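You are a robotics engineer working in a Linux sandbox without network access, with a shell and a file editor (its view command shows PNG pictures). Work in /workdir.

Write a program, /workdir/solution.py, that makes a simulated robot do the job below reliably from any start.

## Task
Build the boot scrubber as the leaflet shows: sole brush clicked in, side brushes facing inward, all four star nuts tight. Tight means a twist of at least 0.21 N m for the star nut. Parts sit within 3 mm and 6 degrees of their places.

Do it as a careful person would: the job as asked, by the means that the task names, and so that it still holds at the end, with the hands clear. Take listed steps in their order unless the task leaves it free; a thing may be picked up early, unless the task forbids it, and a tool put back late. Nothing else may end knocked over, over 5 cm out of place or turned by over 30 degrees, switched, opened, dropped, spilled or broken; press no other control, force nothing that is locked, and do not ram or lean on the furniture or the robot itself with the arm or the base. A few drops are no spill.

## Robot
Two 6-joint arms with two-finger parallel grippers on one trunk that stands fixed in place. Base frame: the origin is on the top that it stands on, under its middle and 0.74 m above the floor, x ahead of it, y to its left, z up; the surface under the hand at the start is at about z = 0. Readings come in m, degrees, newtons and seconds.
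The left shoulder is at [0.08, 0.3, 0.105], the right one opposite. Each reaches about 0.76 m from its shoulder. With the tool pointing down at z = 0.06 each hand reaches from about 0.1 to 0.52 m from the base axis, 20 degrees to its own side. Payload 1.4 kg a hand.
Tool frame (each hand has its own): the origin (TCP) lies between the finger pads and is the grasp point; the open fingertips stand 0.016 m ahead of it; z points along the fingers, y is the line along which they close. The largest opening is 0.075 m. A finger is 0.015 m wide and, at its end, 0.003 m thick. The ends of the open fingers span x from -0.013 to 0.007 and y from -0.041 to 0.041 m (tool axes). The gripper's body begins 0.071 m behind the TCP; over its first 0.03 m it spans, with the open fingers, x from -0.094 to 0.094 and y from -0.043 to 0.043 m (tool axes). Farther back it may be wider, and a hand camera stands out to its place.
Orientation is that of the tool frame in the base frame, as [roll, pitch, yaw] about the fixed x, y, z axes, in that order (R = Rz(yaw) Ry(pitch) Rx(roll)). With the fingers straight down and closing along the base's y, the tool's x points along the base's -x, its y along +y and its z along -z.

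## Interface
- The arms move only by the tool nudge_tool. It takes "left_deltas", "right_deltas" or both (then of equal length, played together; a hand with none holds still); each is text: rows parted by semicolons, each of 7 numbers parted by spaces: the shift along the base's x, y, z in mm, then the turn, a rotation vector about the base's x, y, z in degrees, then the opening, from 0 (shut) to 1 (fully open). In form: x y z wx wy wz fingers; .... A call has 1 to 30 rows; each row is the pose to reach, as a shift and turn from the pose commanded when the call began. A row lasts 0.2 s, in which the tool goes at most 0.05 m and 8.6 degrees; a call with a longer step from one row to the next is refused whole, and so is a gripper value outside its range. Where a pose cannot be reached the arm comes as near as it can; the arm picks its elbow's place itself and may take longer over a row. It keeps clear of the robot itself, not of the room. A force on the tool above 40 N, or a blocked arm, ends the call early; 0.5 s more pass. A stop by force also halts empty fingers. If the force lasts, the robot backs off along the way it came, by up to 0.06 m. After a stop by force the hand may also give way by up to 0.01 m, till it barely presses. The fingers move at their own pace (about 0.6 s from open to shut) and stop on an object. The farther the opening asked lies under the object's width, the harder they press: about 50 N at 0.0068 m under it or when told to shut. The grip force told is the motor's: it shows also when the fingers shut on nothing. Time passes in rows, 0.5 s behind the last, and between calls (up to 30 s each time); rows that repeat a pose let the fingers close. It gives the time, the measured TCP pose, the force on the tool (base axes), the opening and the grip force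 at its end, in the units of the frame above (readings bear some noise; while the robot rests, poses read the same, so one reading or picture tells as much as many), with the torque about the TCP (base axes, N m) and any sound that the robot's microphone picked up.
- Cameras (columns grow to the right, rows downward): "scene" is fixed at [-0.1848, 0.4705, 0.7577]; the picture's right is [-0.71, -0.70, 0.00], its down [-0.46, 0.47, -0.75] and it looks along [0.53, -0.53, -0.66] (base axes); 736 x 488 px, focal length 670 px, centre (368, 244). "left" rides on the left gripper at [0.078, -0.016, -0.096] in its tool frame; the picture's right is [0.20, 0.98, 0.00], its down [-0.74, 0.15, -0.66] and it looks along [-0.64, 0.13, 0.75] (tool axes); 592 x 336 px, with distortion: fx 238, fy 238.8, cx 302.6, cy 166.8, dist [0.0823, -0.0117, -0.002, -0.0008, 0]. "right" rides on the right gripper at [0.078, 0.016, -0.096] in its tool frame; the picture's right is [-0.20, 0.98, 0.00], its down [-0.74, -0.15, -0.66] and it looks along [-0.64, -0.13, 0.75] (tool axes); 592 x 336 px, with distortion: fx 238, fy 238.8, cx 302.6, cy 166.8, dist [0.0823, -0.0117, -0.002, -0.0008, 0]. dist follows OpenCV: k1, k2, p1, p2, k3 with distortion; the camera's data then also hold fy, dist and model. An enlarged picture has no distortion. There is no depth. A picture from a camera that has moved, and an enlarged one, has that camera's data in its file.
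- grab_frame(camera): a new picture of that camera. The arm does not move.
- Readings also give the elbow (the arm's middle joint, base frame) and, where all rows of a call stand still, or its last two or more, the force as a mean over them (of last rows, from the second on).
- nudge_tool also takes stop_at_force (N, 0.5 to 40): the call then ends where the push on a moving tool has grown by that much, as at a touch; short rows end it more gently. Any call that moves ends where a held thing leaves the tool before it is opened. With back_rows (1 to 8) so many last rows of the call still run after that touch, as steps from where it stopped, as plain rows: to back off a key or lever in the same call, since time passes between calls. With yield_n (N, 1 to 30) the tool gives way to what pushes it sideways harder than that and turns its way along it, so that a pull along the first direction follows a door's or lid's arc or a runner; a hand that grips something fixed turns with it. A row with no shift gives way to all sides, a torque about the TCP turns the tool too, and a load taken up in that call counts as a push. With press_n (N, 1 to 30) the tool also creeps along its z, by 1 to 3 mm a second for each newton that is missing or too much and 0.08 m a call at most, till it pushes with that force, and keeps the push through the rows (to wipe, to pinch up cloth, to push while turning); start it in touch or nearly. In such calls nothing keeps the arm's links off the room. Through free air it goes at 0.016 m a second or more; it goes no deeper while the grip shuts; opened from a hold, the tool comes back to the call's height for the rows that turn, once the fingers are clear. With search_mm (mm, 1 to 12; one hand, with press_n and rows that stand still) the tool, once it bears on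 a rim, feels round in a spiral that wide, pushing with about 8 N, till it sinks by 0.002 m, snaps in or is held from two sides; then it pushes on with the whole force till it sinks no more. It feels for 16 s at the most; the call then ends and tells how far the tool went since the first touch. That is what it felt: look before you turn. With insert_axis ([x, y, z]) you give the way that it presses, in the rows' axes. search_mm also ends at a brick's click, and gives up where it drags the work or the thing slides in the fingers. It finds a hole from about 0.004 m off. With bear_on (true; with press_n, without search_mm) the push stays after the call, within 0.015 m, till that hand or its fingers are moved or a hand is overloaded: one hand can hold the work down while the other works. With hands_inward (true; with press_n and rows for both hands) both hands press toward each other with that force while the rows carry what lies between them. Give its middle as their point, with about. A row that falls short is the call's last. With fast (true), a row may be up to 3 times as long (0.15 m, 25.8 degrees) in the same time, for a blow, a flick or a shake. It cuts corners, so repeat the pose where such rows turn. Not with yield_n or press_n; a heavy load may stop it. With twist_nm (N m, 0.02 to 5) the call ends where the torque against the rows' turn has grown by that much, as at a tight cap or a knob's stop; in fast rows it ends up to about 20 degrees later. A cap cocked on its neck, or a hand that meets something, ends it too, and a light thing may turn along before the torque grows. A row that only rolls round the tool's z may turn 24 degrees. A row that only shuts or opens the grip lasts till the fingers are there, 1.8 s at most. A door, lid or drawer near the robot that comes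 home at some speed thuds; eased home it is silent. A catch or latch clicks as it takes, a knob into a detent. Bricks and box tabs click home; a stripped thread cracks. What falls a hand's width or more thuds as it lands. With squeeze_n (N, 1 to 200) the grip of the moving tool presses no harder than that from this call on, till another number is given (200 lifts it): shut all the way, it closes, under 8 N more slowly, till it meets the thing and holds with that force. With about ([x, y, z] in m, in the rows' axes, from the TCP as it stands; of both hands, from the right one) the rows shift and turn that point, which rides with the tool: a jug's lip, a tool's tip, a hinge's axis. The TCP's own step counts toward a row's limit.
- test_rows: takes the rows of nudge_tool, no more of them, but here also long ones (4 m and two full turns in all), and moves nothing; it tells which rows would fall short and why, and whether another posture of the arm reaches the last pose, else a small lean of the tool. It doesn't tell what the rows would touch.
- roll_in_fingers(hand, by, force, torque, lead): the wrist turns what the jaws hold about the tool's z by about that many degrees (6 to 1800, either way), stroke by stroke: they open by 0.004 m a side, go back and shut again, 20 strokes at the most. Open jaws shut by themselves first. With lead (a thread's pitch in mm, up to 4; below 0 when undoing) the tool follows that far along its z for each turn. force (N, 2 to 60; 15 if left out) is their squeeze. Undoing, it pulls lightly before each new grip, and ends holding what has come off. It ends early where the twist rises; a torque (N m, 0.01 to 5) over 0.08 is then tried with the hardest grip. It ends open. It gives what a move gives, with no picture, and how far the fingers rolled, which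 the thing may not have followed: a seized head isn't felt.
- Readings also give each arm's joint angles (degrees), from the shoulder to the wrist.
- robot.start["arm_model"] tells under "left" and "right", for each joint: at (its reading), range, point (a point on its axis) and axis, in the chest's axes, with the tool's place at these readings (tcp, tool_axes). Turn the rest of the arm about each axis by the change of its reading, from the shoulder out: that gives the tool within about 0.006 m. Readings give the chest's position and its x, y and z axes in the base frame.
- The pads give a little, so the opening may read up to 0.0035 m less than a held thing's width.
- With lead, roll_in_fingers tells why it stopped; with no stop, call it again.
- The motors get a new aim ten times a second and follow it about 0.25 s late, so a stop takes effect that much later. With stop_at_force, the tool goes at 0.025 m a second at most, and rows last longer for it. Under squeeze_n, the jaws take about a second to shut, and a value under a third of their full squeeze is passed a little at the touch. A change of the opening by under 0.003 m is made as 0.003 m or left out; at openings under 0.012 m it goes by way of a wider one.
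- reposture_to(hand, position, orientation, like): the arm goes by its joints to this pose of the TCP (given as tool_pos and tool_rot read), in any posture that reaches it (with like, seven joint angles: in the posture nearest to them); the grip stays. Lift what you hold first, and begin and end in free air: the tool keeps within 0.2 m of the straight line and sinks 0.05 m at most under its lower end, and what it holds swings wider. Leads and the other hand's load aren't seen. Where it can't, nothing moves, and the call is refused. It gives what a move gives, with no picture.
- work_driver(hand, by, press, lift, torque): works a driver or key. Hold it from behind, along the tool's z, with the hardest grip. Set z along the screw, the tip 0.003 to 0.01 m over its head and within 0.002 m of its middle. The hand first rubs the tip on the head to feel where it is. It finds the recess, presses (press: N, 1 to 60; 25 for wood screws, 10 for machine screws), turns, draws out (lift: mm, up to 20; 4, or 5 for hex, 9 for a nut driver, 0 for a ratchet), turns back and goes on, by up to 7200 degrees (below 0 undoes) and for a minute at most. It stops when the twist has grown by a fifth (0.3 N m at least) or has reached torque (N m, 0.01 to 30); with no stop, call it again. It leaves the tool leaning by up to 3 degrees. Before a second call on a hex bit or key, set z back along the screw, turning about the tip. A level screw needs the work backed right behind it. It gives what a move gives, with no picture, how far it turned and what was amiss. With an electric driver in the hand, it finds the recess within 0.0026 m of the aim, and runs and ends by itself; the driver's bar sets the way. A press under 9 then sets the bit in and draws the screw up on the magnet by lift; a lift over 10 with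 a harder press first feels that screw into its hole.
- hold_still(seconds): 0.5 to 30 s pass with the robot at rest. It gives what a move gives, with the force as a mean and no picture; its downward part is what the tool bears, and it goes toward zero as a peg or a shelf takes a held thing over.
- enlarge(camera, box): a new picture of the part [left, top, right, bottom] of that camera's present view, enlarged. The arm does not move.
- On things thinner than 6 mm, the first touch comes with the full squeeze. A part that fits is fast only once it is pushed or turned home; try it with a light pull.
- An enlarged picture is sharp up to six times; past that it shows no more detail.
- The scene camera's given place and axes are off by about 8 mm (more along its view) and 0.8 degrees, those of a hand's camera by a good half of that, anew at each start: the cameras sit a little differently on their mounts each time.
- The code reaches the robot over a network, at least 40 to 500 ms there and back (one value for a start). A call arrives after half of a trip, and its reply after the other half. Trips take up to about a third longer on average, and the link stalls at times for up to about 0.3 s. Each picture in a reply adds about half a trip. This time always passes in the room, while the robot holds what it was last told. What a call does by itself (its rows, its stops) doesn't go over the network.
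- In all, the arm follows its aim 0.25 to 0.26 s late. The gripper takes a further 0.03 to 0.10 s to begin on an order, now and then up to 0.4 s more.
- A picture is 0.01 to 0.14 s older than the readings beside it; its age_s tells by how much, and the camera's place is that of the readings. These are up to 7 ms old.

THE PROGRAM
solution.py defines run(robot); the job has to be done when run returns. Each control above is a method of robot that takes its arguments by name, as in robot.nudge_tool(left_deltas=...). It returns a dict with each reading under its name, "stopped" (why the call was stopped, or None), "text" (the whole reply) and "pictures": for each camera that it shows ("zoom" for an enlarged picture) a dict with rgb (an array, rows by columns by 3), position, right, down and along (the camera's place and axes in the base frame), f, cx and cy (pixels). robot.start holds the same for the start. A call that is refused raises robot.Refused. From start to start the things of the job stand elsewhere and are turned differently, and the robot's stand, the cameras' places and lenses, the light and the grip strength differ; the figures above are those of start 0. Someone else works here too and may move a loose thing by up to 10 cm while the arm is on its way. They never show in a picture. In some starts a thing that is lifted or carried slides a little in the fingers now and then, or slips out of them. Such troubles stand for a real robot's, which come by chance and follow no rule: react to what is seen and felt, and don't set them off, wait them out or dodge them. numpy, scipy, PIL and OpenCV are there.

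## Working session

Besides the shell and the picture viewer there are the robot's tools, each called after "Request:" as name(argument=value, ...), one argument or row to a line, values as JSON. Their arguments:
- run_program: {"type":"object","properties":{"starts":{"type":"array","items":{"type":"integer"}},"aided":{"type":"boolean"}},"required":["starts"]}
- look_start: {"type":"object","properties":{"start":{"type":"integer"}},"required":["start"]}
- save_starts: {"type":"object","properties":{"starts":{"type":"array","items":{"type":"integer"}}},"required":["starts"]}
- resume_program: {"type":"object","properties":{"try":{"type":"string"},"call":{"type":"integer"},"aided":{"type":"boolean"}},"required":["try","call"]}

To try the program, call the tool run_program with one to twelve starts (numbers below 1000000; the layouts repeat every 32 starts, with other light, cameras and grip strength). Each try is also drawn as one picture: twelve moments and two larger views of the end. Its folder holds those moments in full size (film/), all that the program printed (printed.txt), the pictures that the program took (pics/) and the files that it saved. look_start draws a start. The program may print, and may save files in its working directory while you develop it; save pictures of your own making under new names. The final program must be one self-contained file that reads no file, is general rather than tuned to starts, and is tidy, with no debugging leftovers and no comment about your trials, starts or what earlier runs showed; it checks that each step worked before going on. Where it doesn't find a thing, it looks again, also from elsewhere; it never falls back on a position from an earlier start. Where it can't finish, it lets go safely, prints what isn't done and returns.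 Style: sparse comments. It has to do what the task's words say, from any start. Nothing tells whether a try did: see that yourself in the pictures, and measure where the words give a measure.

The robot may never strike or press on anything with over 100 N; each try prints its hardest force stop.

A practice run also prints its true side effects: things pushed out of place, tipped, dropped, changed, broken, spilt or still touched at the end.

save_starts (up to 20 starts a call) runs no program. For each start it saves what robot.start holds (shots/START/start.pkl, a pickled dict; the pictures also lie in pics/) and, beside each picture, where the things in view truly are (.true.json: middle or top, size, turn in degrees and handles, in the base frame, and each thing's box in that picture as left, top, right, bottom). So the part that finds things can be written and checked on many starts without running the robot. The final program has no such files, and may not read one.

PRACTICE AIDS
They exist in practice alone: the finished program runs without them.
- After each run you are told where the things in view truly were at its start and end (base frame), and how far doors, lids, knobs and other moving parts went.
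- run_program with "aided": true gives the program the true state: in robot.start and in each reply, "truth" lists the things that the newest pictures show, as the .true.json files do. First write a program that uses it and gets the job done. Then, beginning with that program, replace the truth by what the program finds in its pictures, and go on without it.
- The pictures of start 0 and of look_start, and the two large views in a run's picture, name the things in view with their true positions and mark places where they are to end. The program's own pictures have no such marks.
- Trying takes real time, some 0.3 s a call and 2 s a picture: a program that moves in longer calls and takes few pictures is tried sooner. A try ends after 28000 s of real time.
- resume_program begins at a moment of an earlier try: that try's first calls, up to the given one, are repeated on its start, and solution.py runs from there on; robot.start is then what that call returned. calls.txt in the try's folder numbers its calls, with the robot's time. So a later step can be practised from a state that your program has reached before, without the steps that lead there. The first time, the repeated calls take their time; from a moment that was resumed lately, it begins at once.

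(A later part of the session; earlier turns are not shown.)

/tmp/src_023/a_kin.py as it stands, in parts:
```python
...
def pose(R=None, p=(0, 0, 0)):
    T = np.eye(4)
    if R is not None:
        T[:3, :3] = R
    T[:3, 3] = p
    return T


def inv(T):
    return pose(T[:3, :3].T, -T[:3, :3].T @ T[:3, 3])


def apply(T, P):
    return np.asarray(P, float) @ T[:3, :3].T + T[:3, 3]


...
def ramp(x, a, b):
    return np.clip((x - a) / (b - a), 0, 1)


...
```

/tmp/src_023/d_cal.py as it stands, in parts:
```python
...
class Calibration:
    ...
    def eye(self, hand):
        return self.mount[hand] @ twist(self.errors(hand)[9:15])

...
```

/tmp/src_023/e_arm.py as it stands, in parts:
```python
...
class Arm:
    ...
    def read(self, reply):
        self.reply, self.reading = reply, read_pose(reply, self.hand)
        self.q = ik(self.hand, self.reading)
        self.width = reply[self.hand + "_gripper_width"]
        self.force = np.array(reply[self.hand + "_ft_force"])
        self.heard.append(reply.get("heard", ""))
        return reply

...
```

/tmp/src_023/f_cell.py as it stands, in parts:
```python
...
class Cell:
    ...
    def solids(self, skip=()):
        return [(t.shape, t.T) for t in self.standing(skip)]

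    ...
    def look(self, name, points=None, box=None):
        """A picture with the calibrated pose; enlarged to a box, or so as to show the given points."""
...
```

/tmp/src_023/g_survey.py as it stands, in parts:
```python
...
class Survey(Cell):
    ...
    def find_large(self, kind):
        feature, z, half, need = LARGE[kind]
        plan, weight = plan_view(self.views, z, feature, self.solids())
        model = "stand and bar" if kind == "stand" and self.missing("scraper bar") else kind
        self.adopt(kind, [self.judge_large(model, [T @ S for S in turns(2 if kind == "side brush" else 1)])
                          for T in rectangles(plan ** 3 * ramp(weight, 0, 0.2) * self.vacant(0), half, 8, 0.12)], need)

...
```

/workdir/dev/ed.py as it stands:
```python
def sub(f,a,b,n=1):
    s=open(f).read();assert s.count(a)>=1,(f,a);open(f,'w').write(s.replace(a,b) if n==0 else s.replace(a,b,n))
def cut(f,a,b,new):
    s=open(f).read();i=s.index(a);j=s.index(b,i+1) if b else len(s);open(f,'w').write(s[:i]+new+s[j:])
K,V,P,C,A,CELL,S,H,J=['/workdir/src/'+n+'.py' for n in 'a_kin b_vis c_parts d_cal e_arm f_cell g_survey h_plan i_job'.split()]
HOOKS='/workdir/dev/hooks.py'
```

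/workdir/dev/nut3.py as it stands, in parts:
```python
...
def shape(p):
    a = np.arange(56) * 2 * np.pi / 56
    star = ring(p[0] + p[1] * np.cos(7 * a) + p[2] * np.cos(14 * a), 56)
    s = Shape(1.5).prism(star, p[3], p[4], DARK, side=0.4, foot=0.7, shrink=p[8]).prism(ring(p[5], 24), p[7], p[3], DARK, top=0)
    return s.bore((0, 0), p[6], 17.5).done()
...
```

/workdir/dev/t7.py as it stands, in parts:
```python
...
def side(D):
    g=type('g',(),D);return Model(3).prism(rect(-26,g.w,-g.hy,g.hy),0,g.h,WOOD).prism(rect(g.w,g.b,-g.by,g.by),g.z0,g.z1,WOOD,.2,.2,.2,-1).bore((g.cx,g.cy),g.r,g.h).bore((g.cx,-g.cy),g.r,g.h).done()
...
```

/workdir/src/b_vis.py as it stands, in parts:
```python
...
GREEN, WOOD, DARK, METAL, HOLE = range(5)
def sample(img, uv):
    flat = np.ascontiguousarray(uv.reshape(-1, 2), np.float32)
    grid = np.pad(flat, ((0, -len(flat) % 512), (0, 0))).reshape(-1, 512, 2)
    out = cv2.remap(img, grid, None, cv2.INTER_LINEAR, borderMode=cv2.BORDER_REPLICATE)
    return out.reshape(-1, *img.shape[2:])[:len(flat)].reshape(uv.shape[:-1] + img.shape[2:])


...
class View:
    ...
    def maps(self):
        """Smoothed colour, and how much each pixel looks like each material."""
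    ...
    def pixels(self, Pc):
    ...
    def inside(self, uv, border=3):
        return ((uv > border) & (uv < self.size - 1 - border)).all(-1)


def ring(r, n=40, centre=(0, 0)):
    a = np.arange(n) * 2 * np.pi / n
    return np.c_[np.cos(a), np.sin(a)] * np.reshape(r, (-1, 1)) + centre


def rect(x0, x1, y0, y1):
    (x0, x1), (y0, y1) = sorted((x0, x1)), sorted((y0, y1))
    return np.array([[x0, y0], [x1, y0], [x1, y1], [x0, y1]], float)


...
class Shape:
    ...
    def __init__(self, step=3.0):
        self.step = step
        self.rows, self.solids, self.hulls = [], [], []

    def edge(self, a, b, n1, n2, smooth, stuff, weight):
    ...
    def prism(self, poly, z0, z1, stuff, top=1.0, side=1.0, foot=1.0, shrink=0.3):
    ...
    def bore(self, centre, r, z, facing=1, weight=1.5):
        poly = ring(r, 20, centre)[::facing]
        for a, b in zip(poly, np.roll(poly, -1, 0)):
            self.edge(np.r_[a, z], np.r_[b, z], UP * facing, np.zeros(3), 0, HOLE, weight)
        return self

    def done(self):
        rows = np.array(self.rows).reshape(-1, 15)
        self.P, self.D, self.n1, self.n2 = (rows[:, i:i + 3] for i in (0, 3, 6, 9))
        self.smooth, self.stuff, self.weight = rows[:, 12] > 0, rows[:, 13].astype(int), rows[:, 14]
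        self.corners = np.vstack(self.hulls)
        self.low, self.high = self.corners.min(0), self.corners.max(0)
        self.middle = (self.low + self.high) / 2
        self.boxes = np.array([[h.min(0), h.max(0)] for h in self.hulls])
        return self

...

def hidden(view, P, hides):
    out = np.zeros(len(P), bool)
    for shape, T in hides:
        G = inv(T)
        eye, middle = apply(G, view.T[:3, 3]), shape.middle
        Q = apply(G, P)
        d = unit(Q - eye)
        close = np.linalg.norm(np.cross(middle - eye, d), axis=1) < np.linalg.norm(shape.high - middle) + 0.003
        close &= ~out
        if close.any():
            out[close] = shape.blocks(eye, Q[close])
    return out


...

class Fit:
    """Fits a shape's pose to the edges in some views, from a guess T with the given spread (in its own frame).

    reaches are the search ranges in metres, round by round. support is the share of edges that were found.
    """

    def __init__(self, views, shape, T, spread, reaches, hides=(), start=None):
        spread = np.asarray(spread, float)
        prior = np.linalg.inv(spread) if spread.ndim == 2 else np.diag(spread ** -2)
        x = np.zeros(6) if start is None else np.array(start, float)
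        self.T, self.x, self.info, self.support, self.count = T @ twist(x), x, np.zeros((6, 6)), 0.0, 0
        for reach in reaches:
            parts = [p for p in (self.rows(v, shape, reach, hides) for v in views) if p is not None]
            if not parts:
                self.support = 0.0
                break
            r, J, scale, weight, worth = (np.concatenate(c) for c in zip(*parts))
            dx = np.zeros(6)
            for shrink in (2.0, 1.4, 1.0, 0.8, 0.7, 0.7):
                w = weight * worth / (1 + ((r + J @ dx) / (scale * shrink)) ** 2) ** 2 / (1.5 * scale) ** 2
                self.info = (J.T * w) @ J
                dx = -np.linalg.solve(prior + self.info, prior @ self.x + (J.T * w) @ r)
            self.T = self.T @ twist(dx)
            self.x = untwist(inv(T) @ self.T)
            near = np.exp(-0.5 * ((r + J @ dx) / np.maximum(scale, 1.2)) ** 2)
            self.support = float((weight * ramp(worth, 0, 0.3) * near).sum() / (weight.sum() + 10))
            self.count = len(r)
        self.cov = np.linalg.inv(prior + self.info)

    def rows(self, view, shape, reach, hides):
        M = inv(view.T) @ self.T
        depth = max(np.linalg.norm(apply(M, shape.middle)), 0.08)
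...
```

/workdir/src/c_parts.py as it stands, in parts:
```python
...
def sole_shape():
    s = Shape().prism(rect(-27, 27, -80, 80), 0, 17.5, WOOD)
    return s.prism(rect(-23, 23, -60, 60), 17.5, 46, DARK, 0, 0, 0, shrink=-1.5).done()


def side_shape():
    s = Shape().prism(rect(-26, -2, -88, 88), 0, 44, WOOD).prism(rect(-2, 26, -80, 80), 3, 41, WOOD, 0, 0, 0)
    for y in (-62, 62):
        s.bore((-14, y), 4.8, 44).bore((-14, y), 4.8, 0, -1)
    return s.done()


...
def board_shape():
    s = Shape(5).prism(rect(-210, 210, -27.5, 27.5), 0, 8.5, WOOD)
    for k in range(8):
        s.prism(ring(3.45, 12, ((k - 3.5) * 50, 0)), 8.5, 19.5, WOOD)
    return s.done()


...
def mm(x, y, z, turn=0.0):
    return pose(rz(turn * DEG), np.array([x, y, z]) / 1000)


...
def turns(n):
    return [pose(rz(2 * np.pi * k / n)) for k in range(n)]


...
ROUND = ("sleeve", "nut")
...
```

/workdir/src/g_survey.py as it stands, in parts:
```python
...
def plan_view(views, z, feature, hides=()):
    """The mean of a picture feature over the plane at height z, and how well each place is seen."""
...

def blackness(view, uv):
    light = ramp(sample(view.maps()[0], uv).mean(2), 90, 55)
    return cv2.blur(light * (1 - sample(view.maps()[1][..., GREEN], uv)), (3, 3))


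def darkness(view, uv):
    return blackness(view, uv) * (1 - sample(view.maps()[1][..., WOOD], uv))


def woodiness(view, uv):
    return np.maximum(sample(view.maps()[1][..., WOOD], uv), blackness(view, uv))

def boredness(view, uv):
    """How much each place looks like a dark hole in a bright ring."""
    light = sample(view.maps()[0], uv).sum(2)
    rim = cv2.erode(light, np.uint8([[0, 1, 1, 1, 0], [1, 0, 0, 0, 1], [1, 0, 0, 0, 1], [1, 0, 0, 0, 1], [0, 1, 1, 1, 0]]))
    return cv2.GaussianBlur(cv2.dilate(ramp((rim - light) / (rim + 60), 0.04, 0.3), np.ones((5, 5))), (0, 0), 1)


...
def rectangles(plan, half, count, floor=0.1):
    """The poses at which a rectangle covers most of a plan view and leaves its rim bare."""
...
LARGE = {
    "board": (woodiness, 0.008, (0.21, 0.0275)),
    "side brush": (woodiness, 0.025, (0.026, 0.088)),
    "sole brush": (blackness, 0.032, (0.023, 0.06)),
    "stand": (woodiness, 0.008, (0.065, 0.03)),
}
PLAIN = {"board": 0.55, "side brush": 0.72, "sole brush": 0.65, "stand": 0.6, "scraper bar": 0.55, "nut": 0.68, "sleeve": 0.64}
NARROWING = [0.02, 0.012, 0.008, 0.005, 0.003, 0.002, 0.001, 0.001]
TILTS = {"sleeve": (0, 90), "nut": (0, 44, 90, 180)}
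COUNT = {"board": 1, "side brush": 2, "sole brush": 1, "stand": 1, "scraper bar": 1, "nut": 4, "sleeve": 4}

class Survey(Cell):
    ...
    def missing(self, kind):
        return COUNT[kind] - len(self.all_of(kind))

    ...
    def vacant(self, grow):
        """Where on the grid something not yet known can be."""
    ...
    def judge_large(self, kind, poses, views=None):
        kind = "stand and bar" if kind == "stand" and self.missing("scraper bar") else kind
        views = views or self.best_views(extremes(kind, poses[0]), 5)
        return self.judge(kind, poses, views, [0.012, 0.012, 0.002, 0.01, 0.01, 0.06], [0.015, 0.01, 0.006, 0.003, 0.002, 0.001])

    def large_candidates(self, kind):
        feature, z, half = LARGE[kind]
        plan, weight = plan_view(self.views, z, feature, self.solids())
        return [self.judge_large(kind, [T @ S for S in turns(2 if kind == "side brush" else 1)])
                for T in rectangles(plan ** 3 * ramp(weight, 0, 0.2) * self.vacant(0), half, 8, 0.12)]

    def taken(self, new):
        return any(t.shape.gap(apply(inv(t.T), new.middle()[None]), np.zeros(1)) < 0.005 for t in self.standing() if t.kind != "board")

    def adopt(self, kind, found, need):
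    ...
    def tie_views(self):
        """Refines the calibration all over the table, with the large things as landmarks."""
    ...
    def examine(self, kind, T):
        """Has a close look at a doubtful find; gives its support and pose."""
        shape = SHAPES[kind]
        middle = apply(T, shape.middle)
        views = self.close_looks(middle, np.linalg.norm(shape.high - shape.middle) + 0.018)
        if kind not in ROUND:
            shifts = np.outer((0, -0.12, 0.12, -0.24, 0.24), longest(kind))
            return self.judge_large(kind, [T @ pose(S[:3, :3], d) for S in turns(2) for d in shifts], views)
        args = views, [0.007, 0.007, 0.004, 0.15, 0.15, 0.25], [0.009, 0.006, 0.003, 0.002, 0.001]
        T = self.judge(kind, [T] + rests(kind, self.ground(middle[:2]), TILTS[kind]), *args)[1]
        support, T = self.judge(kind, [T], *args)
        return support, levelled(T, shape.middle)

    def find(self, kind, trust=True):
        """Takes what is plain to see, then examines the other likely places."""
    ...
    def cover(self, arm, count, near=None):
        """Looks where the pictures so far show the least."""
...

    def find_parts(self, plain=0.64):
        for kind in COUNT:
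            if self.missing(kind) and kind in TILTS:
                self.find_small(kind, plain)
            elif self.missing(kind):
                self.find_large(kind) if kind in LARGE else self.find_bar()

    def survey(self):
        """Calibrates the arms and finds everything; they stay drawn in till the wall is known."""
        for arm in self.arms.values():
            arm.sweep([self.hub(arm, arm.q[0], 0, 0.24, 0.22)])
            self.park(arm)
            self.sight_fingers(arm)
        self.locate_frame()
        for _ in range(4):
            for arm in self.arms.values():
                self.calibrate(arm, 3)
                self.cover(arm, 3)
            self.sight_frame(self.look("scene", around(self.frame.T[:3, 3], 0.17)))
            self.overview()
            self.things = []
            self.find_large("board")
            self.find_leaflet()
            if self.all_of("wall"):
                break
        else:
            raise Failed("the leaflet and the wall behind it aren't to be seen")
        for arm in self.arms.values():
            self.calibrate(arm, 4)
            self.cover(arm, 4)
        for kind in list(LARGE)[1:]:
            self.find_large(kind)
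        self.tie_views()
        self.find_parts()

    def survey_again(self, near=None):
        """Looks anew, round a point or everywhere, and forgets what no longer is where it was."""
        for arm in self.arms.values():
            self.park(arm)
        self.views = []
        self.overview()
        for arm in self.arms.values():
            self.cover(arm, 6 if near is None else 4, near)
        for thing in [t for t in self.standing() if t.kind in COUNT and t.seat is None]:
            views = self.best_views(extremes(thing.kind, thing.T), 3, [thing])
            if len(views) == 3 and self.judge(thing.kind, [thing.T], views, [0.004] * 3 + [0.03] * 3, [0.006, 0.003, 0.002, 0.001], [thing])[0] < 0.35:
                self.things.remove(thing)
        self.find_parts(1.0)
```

View /workdir/dev/v/a.png

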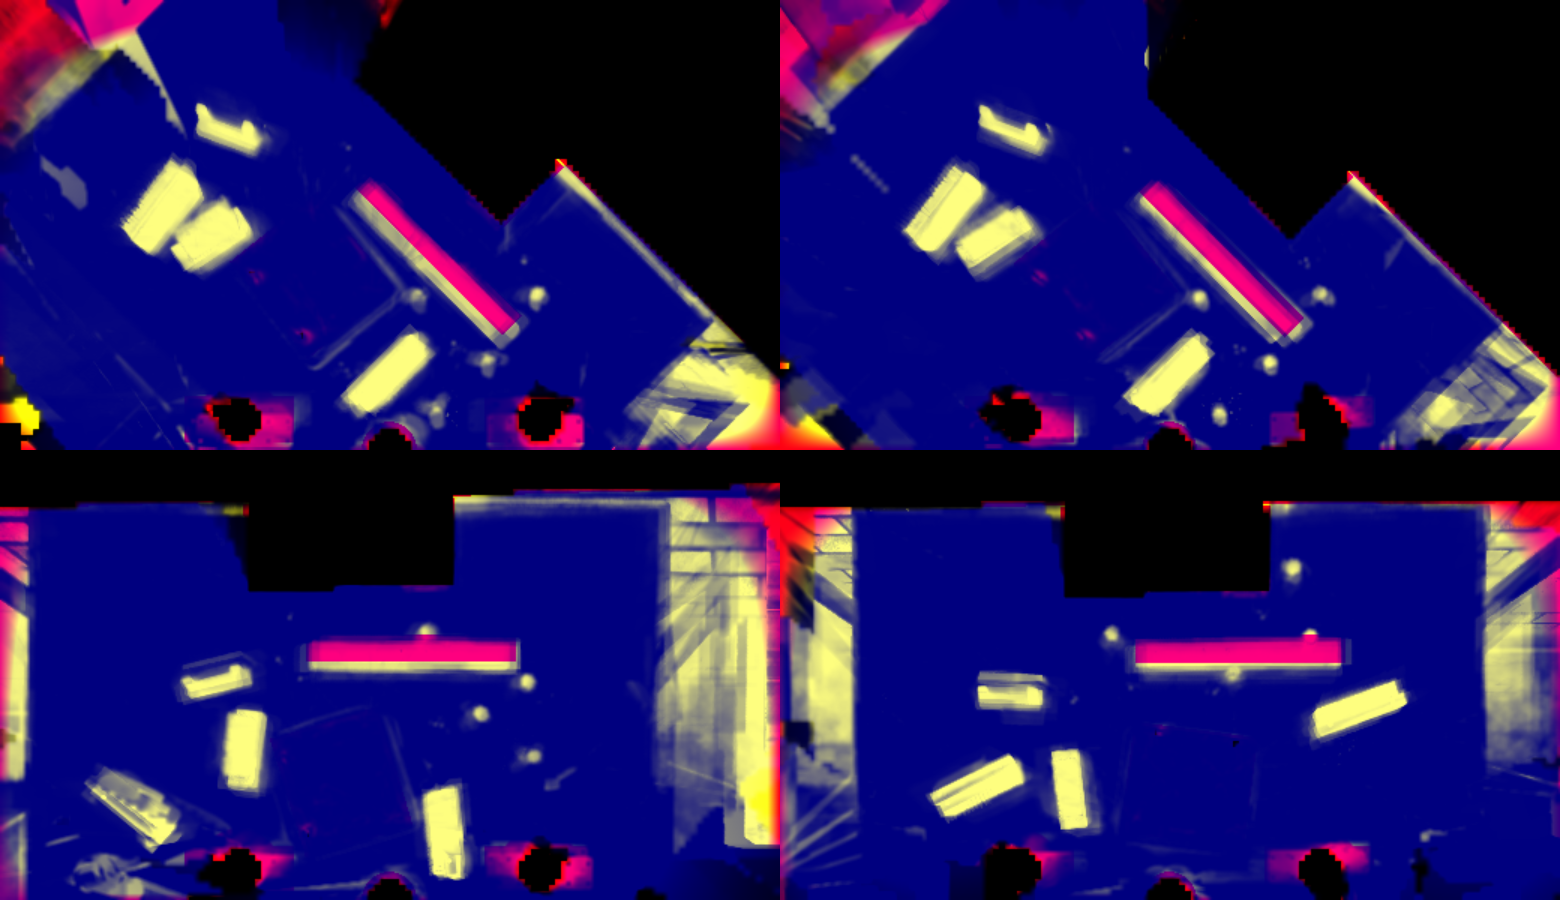

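```bash
cd /workdir && python3 - <<'EOF'
exec(open('/workdir/dev/ed.py').read())
sub(V,'''        self.rows, self.solids, self.hulls = [], [], []
''','''        self.rows, self.solids, self.hulls, self.cores = [], [], [], np.zeros((0, 3))
''')
sub(V,'''    def done(self):''','''    def core(self, xs, ys, zs):
        """Inner points that show as wood or bristle from any side."""
        self.cores = np.array([[x, y, z] for x in xs for y in ys for z in zs]) / 1000
        return self

    def done(self):''')
sub(V,'''def hidden(view, P, hides):''','''def blackness(view, uv):
    light = ramp(sample(view.maps()[0], uv).mean(-1), 90, 55)
    return light * (1 - sample(view.maps()[1], uv)[..., GREEN])


def woodiness(view, uv):
    return np.maximum(sample(view.maps()[1], uv)[..., WOOD], blackness(view, uv))


def hidden(view, P, hides):''')
sub(V,'''        self.cov = np.linalg.inv(prior + self.info)
''','''        self.cov = np.linalg.inv(prior + self.info)
        if len(shape.cores):
            self.support *= np.mean([filling(view, apply(self.T, shape.cores), hides) for view in views])
''')
sub(V,'''class Fit:''','''def filling(view, P, hides):
    """How fully the points P show as wood or bristle, from 0 to 1."""
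    Pc = apply(inv(view.T), P)
    uv = view.pixels(Pc)
    shown = (Pc[:, 2] > 0.02) & view.inside(uv) & ~hidden(view, P, [*view.hides, *hides])
    return ramp(woodiness(view, uv[shown]).mean(), 0.3, 0.9) if shown.sum() > 2 else 1.0


class Fit:''')
cut(S,'def blackness(view, uv):','def boredness(view, uv):','''def darkness(view, uv):
    return cv2.blur(blackness(view, uv) * (1 - sample(view.maps()[1][..., WOOD], uv)), (3, 3))


''')
sub(P,'''    return s.prism(rect(-23, 23, -60, 60), 17.5, 46, DARK, 0, 0, 0, shrink=-1.5).done()''','''    s.prism(rect(-23, 23, -60, 60), 17.5, 46, DARK, 0, 0, 0, shrink=-1.5)
    return s.core((-15, 15), range(-50, 51, 20), [34]).done()''')
sub(P,'''        s.bore((-14, y), 4.8, 44).bore((-14, y), 4.8, 0, -1)
    return s.done()''','''        s.bore((-14, y), 4.8, 44).bore((-14, y), 4.8, 0, -1)
    return s.core([14], range(-65, 66, 13), (12, 32)).done()''')
sub(P,'''        s.prism(ring(3.45, 12, ((k - 3.5) * 50, 0)), 8.5, 19.5, WOOD)
    return s.done()''','''        s.prism(ring(3.45, 12, ((k - 3.5) * 50, 0)), 8.5, 19.5, WOOD, 0.5, 0.3, 0)
    return s.core((-200, -185, 185, 200), (-18, 18), [6]).done()''')
cut(S,'    def large_candidates(self, kind):','    def taken(','''    def large_candidates(self, kind):
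        feature, z, half = LARGE[kind]
        plan, weight = plan_view(self.views, z, feature, self.solids())
        places = rectangles(plan ** 2 * ramp(weight, 0, 0.2) * self.vacant(0), half, 12)
        if kind != "side brush":
            return [self.judge_large(kind, [T]) for T in places]
        return [self.judge_large(kind, [T @ mm(x, 0, 0, turn) for x in (-10, 10) for turn in (0, 180)]) for T in places]

''')
sub(S,'''            return self.judge_large(kind, [T @ pose(S[:3, :3], d) for S in turns(2) for d in shifts], views)''','''            turned = [np.eye(4)] + [mm(x, 0, 0, 180) for x in (0, -28) if kind == "side brush"]
            return self.judge_large(kind, [T @ pose(None, d) @ S for S in turned for d in shifts], views)''')
EOF
(python3 dev/ev.py boar,side,sole,stan '021_*' > /tmp/e1 2>&1 & python3 dev/ev.py boar,side,sole,stan '022_*' '023_*' > /tmp/e2 2>&1; wait); cat /tmp/e1 /tmp/e2
```

```text
021 0 27s boar 70(2) X45 | side 85(5) 83(3) X48 | sole 68(4) X34 | stan 64(6) X40
021 11 27s boar 81(2) X40 | side 92(2) 86(5) X55 | sole 77(4) X48 | stan 73(4) X48
021 15 28s boar 69(2) X36 | side 91(3) 87(3) X51 | sole 62(2) X41 | stan 74(3) X44
021 19 29s boar 67(5) X27 | side 77(4) 72(3) X45 | sole 62(9) X46 | stan 69(2) X45
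021 20 26s boar 72(1) X39 | side 87(2) 85(4) X48 | sole 66(2) X32 | stan 70(2) X44
021 22 25s boar 75(1) X69 | side 90(1) 86(0) X57 | sole 48(2) X20 | stan 70(1) X36
021 3 27s boar 72(1) X44 | side 90(2) 88(1) X63 | sole 76(2) X44 | stan 75(2) X40
021 30 26s boar 73(3) X28 | side 91(2) 85(2) X50 | sole 65(1) X41 | stan 73(2) X29
021 31 26s boar 70(1) X28 | side 90(2) 86(1) X53 | sole 69(3) X38 | stan 73(1) X44
021 4 29s boar 71(2) X30 | side 85(0) 85(2) X49 | sole 68(3) X41 | stan 75(2) X40
021 6 26s boar 70(1) X45 | side 86(2) 70(1) X54 | sole 67(2) X35 | stan 73(3) X41
021 7 25s boar 78(1) X39 | side 90(2) 78(0) X53 | sole 61(1) X30 | stan 73(1) X44
022 14 26s boar 69(1) X36 | side 89(2) 80(1) X47 | sole 66(1) X33 | stan 73(2) X40
022 3 27s boar 76(1) X57 | side 91(2) 89(2) X59 | sole 74(3) X48 | stan 74(2) X38
022 31 28s boar 69(1) X35 | side 89(1) 86(1) X50 | sole 70(2) X40 | stan 75(1) X46
022 6 26s boar 72(1) X31 | side 84(1) 82(1) X48 | sole 68(1) X21 | stan 76(2) X41
023 1 25s boar 78(1) X40 | side 87(1) 78(1) X59 | sole 66(0) X44 | stan 77(1) X38
023 32 26s boar 74(2) X38 | side 89(2) 87(1) X56 | sole 69(2) X38 | stan 74(3) X38
023 39 27s boar 69(1) X48 | side 80(1) 75(3) X45 | sole 58(3) X36 | stan 74(2) X40
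023 40 26s boar 69(1) X30 | side 88(0) 87(1) X45 | sole 68(1) X38 | stan 72(2) X43
023 44 23s boar 73(1) X34 | side 91(0) 88(2) X58 | sole 74(0) X47 | stan 76(1) X37
023 51 28s boar 75(2) X35 | side 89(2) 89(2) X56 | sole 60(2) X43 | stan 72(3) X43
023 54 28s boar 73(0) X41 | side 87(0) 84(2) X45 | sole 63(1) X39 | stan 61(2) X40
023 55 26s boar 72(3) X38 | side 84(3) X48 | sole 63(1) X32 | stan 70(3) X42
```

```bash
cd /workdir && python3 - <<'EOF'
exec(open('/workdir/dev/ed.py').read())
# core feature per shape
sub(V,'''    def core(self, xs, ys, zs):
        """Inner points that show as wood or bristle from any side."""
        self.cores = np.array([[x, y, z] for x in xs for y in ys for z in zs]) / 1000
        return self''','''    def core(self, look, xs, ys, zs):
        """Inner points that have this look from any side."""
        self.look, self.cores = look, np.array([[x, y, z] for x in xs for y in ys for z in zs]) / 1000
        return self''')
sub(V,'''def filling(view, P, hides):
    """How fully the points P show as wood or bristle, from 0 to 1."""
    Pc''','''def filling(view, shape, T, hides):
    """How fully a shape's inner points look as they should, from 0 to 1."""
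    P = apply(T, shape.cores)
    Pc''')
sub(V,'ramp(woodiness(view, uv[shown]).mean(), 0.3, 0.9)','ramp(shape.look(view, uv[shown]).mean(), 0.3, 0.85)')
sub(V,'filling(view, apply(self.T, shape.cores), hides)','filling(view, shape, self.T, hides)')
sub(P,'s.core((-15, 15), range(-50, 51, 20), [34])','s.core(blackness, (-15, 15), range(-50, 51, 20), [38])')
sub(P,'s.core([14],','s.core(woodiness, [14],')
sub(P,'s.core((-200,','s.core(woodiness, (-200,')
sub(S,'''    "side brush": (woodiness, 0.025, (0.026, 0.088)),
    "sole brush": (blackness, 0.032, (0.023, 0.06)),
''','''    "sole brush": (blackness, 0.032, (0.023, 0.06)),
    "side brush": (woodiness, 0.025, (0.026, 0.088)),
''')
sub(S,'COUNT = {"board": 1, "side brush": 2, "sole brush": 1,','COUNT = {"board": 1, "sole brush": 1, "side brush": 2,')
sub(S,'PLAIN = {"board": 0.55, "side brush": 0.72, "sole brush": 0.65,','PLAIN = {"board": 0.62, "sole brush": 0.57, "side brush": 0.72,')
cut(S,'    def find_parts(self, plain=0.64):','    def survey(self):','''    def find_parts(self, kinds=COUNT, trust=True):
        for kind in kinds:
            if self.missing(kind):
                self.find(kind, trust)

''')
sub(S,'''            self.find_large("board")
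''','''            self.find("board")
''')
sub(S,'''        for kind in list(LARGE)[1:]:
            self.find_large(kind)
        self.tie_views()
        self.find_parts()
''','''        self.find_parts(LARGE)
        self.tie_views()
        self.find_parts(["scraper bar", *ROUND])
        for _ in range(2):
            if any(map(self.missing, COUNT)):
                for arm in self.arms.values():
                    self.cover(arm, 4)
                self.find_parts()
''')
sub(S,'self.find_parts(1.0)','self.find_parts(trust=False)')
EOF
(python3 dev/ev.py side,sole '021_*' > /tmp/e1 2>&1 & python3 dev/ev.py side,sole '022_*' '023_*' > /tmp/e2 2>&1; wait); cat /tmp/e1 /tmp/e2 | paste - - ; for s in 1 51 44; do grep -B22 -A1 -m1 "doesn't go in" runs/023_start$s/out.txt | cut -c1-200 | grep -E "frame|held|settle|glide|wiggle|TROUBLE"; echo; done
```

```text
021 0 14s sole 68(4) X31 | side 85(5) 83(3) X48	021 11 14s sole 77(4) X47 | side 92(2) 86(5) X56
021 15 14s sole 62(2) X41 | side 91(3) 87(3) X53	021 19 15s sole 62(9) X45 | side 77(4) 72(3) X45
021 20 14s sole 66(2) X31 | side 87(2) 87(4) X52	021 22 13s sole 48(2) X18 | side 88(1) 86(0) X59
021 3 14s sole 76(2) X47 | side 90(2) 88(1) X64	021 30 14s sole 65(1) X41 | side 91(2) 87(2) X50
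021 31 14s sole 69(3) X37 | side 90(2) 86(1) X56	021 4 15s sole 68(3) X40 | side 85(0) 85(2) X49
021 6 13s sole 67(2) X31 | side 88(2) 70(1) X62	021 7 14s sole 61(1) X28 | side 90(2) 78(0) X54
022 14 14s sole 66(1) X31 | side 89(2) 80(1) X48	022 3 14s sole 74(3) X48 | side 91(2) 89(2) X60
022 31 15s sole 70(2) X39 | side 89(1) 87(1) X52	022 6 13s sole 68(1) X21 | side 84(1) 80(1) X53
023 1 13s sole 66(0) X44 | side 87(1) 78(1) X59	023 32 14s sole 69(2) X25 | side 89(2) 87(1) X57
023 39 15s sole 58(3) X32 | side 80(1) 76(3) X45	023 40 13s sole 68(1) X36 | side 88(0) 87(1) X48
023 44 12s sole 74(0) X42 | side 91(0) 88(2) X58	023 51 15s sole 60(2) X36 | side 89(2) 89(2) X57
023 54 14s sole 63(1) X38 | side 87(0) 85(2) X49	023 55 14s sole 63(1) X30 | side 84(3) X49
323|689   glide right at [ 234.4  -282.26   25.46] err [-0.38  0.58 -1.71] dq [ 0.13  0.68 -0.02 -0.11  0.07  0.09] F [0.6 0.  0.7] M [0.01, 0.0, 0.02] w 74.9
325|693   glide right at [ 235.15 -282.2    55.32] err [ 0.37  0.63 -1.84] dq [ 0.03 -0.03  0.47 -0.62  0.14  0.03] F [-0.9  0.8 -2. ] M [-0.02, -0.02, -0.07] w 51.5
326|693  held sup 0.86 167 views 1 x [ 0.62 -1.2  -0.29 -0.13  0.14 -0.03] cpu 0.8
328|700  held sup 0.88 334 views 2 x [ 0.67 -1.26 -0.25 -0.16  0.18 -0.01] cpu 0.5
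329|700  frame right sup 0.67 295 x [ 0.9  -0.34  0.26 -0.03 -0.04  0.07] sd [0.39 0.45 0.31] 
333|712   settle right at [392.55 -23.51 150.08] err [-1.46 -1.01 -3.36] dq [ 0.01 -0.13  0.88 -0.29 -0.03  0.08] F [-0.2  0.  -1.8] M [0.0, 0.02, -0.03] w 51.5
334|712  frame right sup 0.58 177 x [ 0.23  0.11  0.    0.   -0.02  0.03] sd [0.52 0.49 0.28] 
335|712  held sup 0.90 501 views 3 x [ 0.57 -1.59 -0.33 -0.24  0.28  0.05] cpu 0.8
338|724   settle right at [395.   -22.1  154.43] err [1.23 0.76 0.93] dq [-0.04  0.32 -0.67  0.2   0.03  0.29] F [-2.2 -1.9 -3.1] M [0.0, -0.04, 0.0] w 51.5
339|724  frame right sup 0.63 182 x [-0.1   0.07 -0.06  0.01  0.   -0.01] sd [0.51 0.47 0.28] 
340|724  held sup 0.90 501 views 3 x [ 0.55 -1.63 -0.35 -0.26  0.28  0.05] cpu 0.7
343|735   settle right at [392.53 -24.71 152.91] err [-1.44 -1.76 -0.58] dq [-0.07 -0.34  0.6  -0.01 -0.05  0.09] F [-1.9 -0.7 -2.6] M [0.01, -0.03, 0.0] w 51.5
344|735  frame right sup 0.62 179 x [-0.04  0.11 -0.08  0.01  0.    0.  ] sd [0.51 0.47 0.28] 
345|735  held sup 0.90 501 views 3 x [ 0.54 -1.65 -0.35 -0.26  0.28  0.05] cpu 0.8
346|740   settle right at [393.59 -23.1  154.37] err [-0.34 -0.1   0.89] dq [ 0.02 -0.11 -0.04  0.08 -0.03  0.04] F [-0.7 -0.1 -2.3] M [0.01, -0.01, -0.02] w 51.5
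347|740  frame right sup 0.63 182 x [ 0.19 -0.    0.05 -0.01 -0.02  0.02] sd [0.5  0.46 0.28] 
348|740  held sup 0.90 501 views 3 x [ 0.54 -1.65 -0.35 -0.26  0.28  0.05] cpu 0.8
349|745   glide right at [394.96 -21.81 140.31] err [1.21 1.1  8.76] dq [ 0.03 -0.66 -0.78  0.16 -0.03  0.1 ] F [0.8 0.4 1.2] M [-0.17, 0.01, 0.0] w 51.5
350|749   wiggle right at [394.75 -21.81 140.38] err [1.01 1.1  8.82] dq [ 0.03 -1.05 -0.15 -0.39 -0.    0.05] F [-1.1 -1.7  0.3] M [-0.11, -0.04, -0.02] w 51.5
351|754   wiggle right at [394.46 -22.02 140.5 ] err [0.72 0.89 8.95] dq [-0.03 -1.26  0.17 -0.56  0.2  -0.24] F [-1.7 -1.3 -1.3] M [-0.07, -0.05, 0.03] w 51.5
351|754 TROUBLE the side brush doesn't go in

312|734   settle right at [ 314.62 -502.73   48.21] err [-0.72  0.67  0.86] dq [ 0.09  0.06 -0.18  0.44 -0.12  0.31] F [-1.  -0.7 -1.4] M [0.04, -0.06, 0.0] w 51.6
313|737   glide right at [ 314.54 -503.76   30.88] err [-0.79 -0.36  5.54] dq [-0.05 -0.47 -0.61  1.09 -0.17  0.3 ] F [-0.3  0.9  0.6] M [-0.04, 0.05, 0.02] w 51.6
315|741   glide right at [ 321.81 -499.54   57.92] err [-0.29 -0.49 -1.49] dq [-0.05  0.46 -0.18  0.16 -0.1  -0.08] F [ 1.5 -0.9 -0.5] M [-0.01, 0.03, 0.02] w 65.6
319|749   settle right at [ 292.84 -518.77   71.2 ] err [ 0.23 -0.09  0.55] dq [-0.05 -0.02 -0.1   0.07  0.12  0.01] F [ 0.  -0.3  0.7] M [0.03, 0.05, 0.02] w 74.6
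320|753   glide right at [ 305.48 -509.03   29.52] err [-0.03  1.21  1.15] dq [ 0.02 -0.17 -0.06  0.36  0.26 -0.16] F [-0.9  1.3  0.7] M [0.05, 0.0, 0.03] w 74.6
322|758   glide right at [ 306.74 -510.15   58.2 ] err [ 1.23  0.09 -0.17] dq [ 0.01  0.44 -0.47  0.31  0.29 -0.03] F [ 0.5 -0.2 -2.5] M [0.01, -0.02, 0.03] w 51.6
323|758  held sup 0.88 149 views 1 x [-0.11 -0.61 -0.04 -0.   -0.02  0.13] cpu 0.7
325|765  held sup 0.54 293 views 2 x [-0.34 -0.89 -5.45 -1.48 -0.08  0.18] cpu 0.7
326|765  frame right sup 0.71 248 x [ 0.07  0.17 -0.07  0.02 -0.01 -0.01] sd [0.37 0.38 0.31] 
330|779   settle right at [281.1   -5.93 161.29] err [ 0.33  0.3  -0.03] dq [-0.12  0.17 -0.22  0.12  0.26 -0.1 ] F [ 0.  -0.7 -2.1] M [-0.01, -0.01, -0.03] w 51.6
331|779  frame right sup 0.60 204 x [-0.03 -0.05 -0.   -0.    0.   -0.01] sd [0.45 0.44 0.28] 
332|779  held sup 0.66 440 views 3 x [-0.33 -1.1  -5.62 -1.56 -0.1   0.29] cpu 0.5
333|784   glide right at [280.89  -4.97 148.93] err [0.1  1.39 9.43] dq [-0.04 -0.73 -1.04  0.51  0.31 -0.12] F [0.1 2.1 4.4] M [-0.31, -0.01, 0.0] w 51.6
334|789   wiggle right at [281.39  -5.36 148.83] err [0.6  1.   9.33] dq [-0.11 -0.8  -0.92  0.41  0.25 -0.18] F [-0.9 -1.7 -0.1] M [-0.11, -0.02, -0.02] w 51.6
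335|793   wiggle right at [280.61  -5.59 147.79] err [-0.19  0.77  8.29] dq [ 0.01 -1.31  0.01 -0.34  0.16 -0.18] F [-1.  -1.1  0.2] M [-0.03, -0.01, 0.01] w 51.6
335|793 TROUBLE the side brush doesn't go in

230|496   glide left at [455.24 -83.49  66.61] err [-0.15  0.03 -1.71] dq [-0.03 -0.1   0.61 -0.65  0.08 -0.11] F [ 0.9 -0.1 -1.6] M [-0.01, 0.01, 0.03] w 15.6
231|496  held sup 0.86 93 views 1 x [-0.42  0.32  0.35  0.23  0.1  -0.  ] cpu 0.7
233|501  held sup 0.89 188 views 2 x [-0.52  0.43  0.45 -0.01 -0.1  -0.01] cpu 0.7
234|501  frame left sup 0.81 234 x [-0.81 -0.18  0.57 -0.03  0.12 -0.01] sd [0.37 0.42 0.32] 
238|515   settle left at [ 206.26 -204.5   160.75] err [ 2.7   0.42 -3.94] dq [ 0.26 -0.09  1.05 -0.93  0.07  0.1 ] F [-0.7  1.4 -0.4] M [-0.01, 0.0, 0.04] w 15.6
239|515  frame left sup 0.80 214 x [ 0.09 -1.05  0.3  -0.04  0.05  0.1 ] sd [0.33 0.41 0.32] 
240|515  held sup 0.91 282 views 3 x [-0.54  0.43  0.45  0.01 -0.13 -0.01] cpu 0.7
243|526   settle left at [ 202.22 -203.28  165.87] err [-2.41  1.54  0.95] dq [-0.24 -0.23 -0.01  0.53  0.2  -0.42] F [ 0.   2.4 -0.7] M [-0.04, -0.02, 0.0] w 15.6
244|526  frame left sup 0.81 211 x [-0.2  -0.05  0.18 -0.01  0.05  0.  ] sd [0.32 0.37 0.32] 
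245|526  held sup 0.91 282 views 3 x [-0.55  0.43  0.46 -0.01 -0.14 -0.01] cpu 0.7
246|531   settle left at [ 204.4  -205.14  166.14] err [ 0.41 -0.08  1.28] dq [ 0.08 -0.2   0.16 -0.23 -0.15  0.08] F [-0.9  4.1 -2.2] M [-0.06, -0.04, -0.02] w 15.6
247|531  frame left sup 0.84 201 x [-0.12 -0.23  0.17 -0.01  0.05  0.02] sd [0.32 0.36 0.31] 
248|531  held sup 0.91 281 views 3 x [-0.54  0.42  0.44  0.01 -0.1  -0.01] cpu 0.7
251|542   settle left at [ 205.18 -205.06  157.12] err [ 1.03 -0.09 -7.76] dq [ 0.16  0.    1.65 -1.38 -0.22  0.06] F [ 0.2 -3.4  0.5] M [0.03, 0.0, 0.01] w 15.6
252|542  frame left sup 0.80 219 x [-0.03 -0.9   0.43 -0.05  0.08  0.1 ] sd [0.31 0.34 0.31] 
253|542  held sup 0.91 281 views 3 x [-0.55  0.41  0.44  0.03 -0.1  -0.01] cpu 0.7
254|547   glide left at [ 204.8  -205.03  144.39] err [-0.11 -0.18  1.27] dq [ 0.03  0.35 -0.96  0.87 -0.12 -0.05] F [ 0.2 -3.5  0. ] M [0.04, -0.02, 0.04] w 15.6
255|551   glide left at [ 203.56 -205.36  101.02] err [-1.35 -0.5   2.92] dq [-0.11  0.03 -0.74  0.77 -0.13  0.02] F [ 1.  -1.8 -0.1] M [-0.01, 0.01, 0.01] w 15.6
256|554   glide left at [ 204.93 -204.49   64.54] err [ 0.02  0.36 11.45] dq [ 0.05 -1.13 -0.56  1.03 -0.06 -0.05] F [-0.7  1.   0. ] M [-0.03, -0.01, -0.02] w 15.6
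257|559   wiggle left at [ 204.73 -205.5    64.2 ] err [-0.17 -0.65 11.1 ] dq [ 0.02 -1.07 -0.48  0.68 -0.1  -0.04] F [ 1.7 -3.4 -0.5] M [0.03, -0.01, -0.01] w 15.6
258|563   wiggle left at [ 204.38 -204.92   61.55] err [-0.53 -0.07  8.46] dq [-0.09 -0.68 -0.73  1.1   0.19 -0.2 ] F [ 0.2 -1.6 -0.4] M [0.03, -0.01, 0.0] w 15.6
258|563 TROUBLE the sleeve doesn't go in
```

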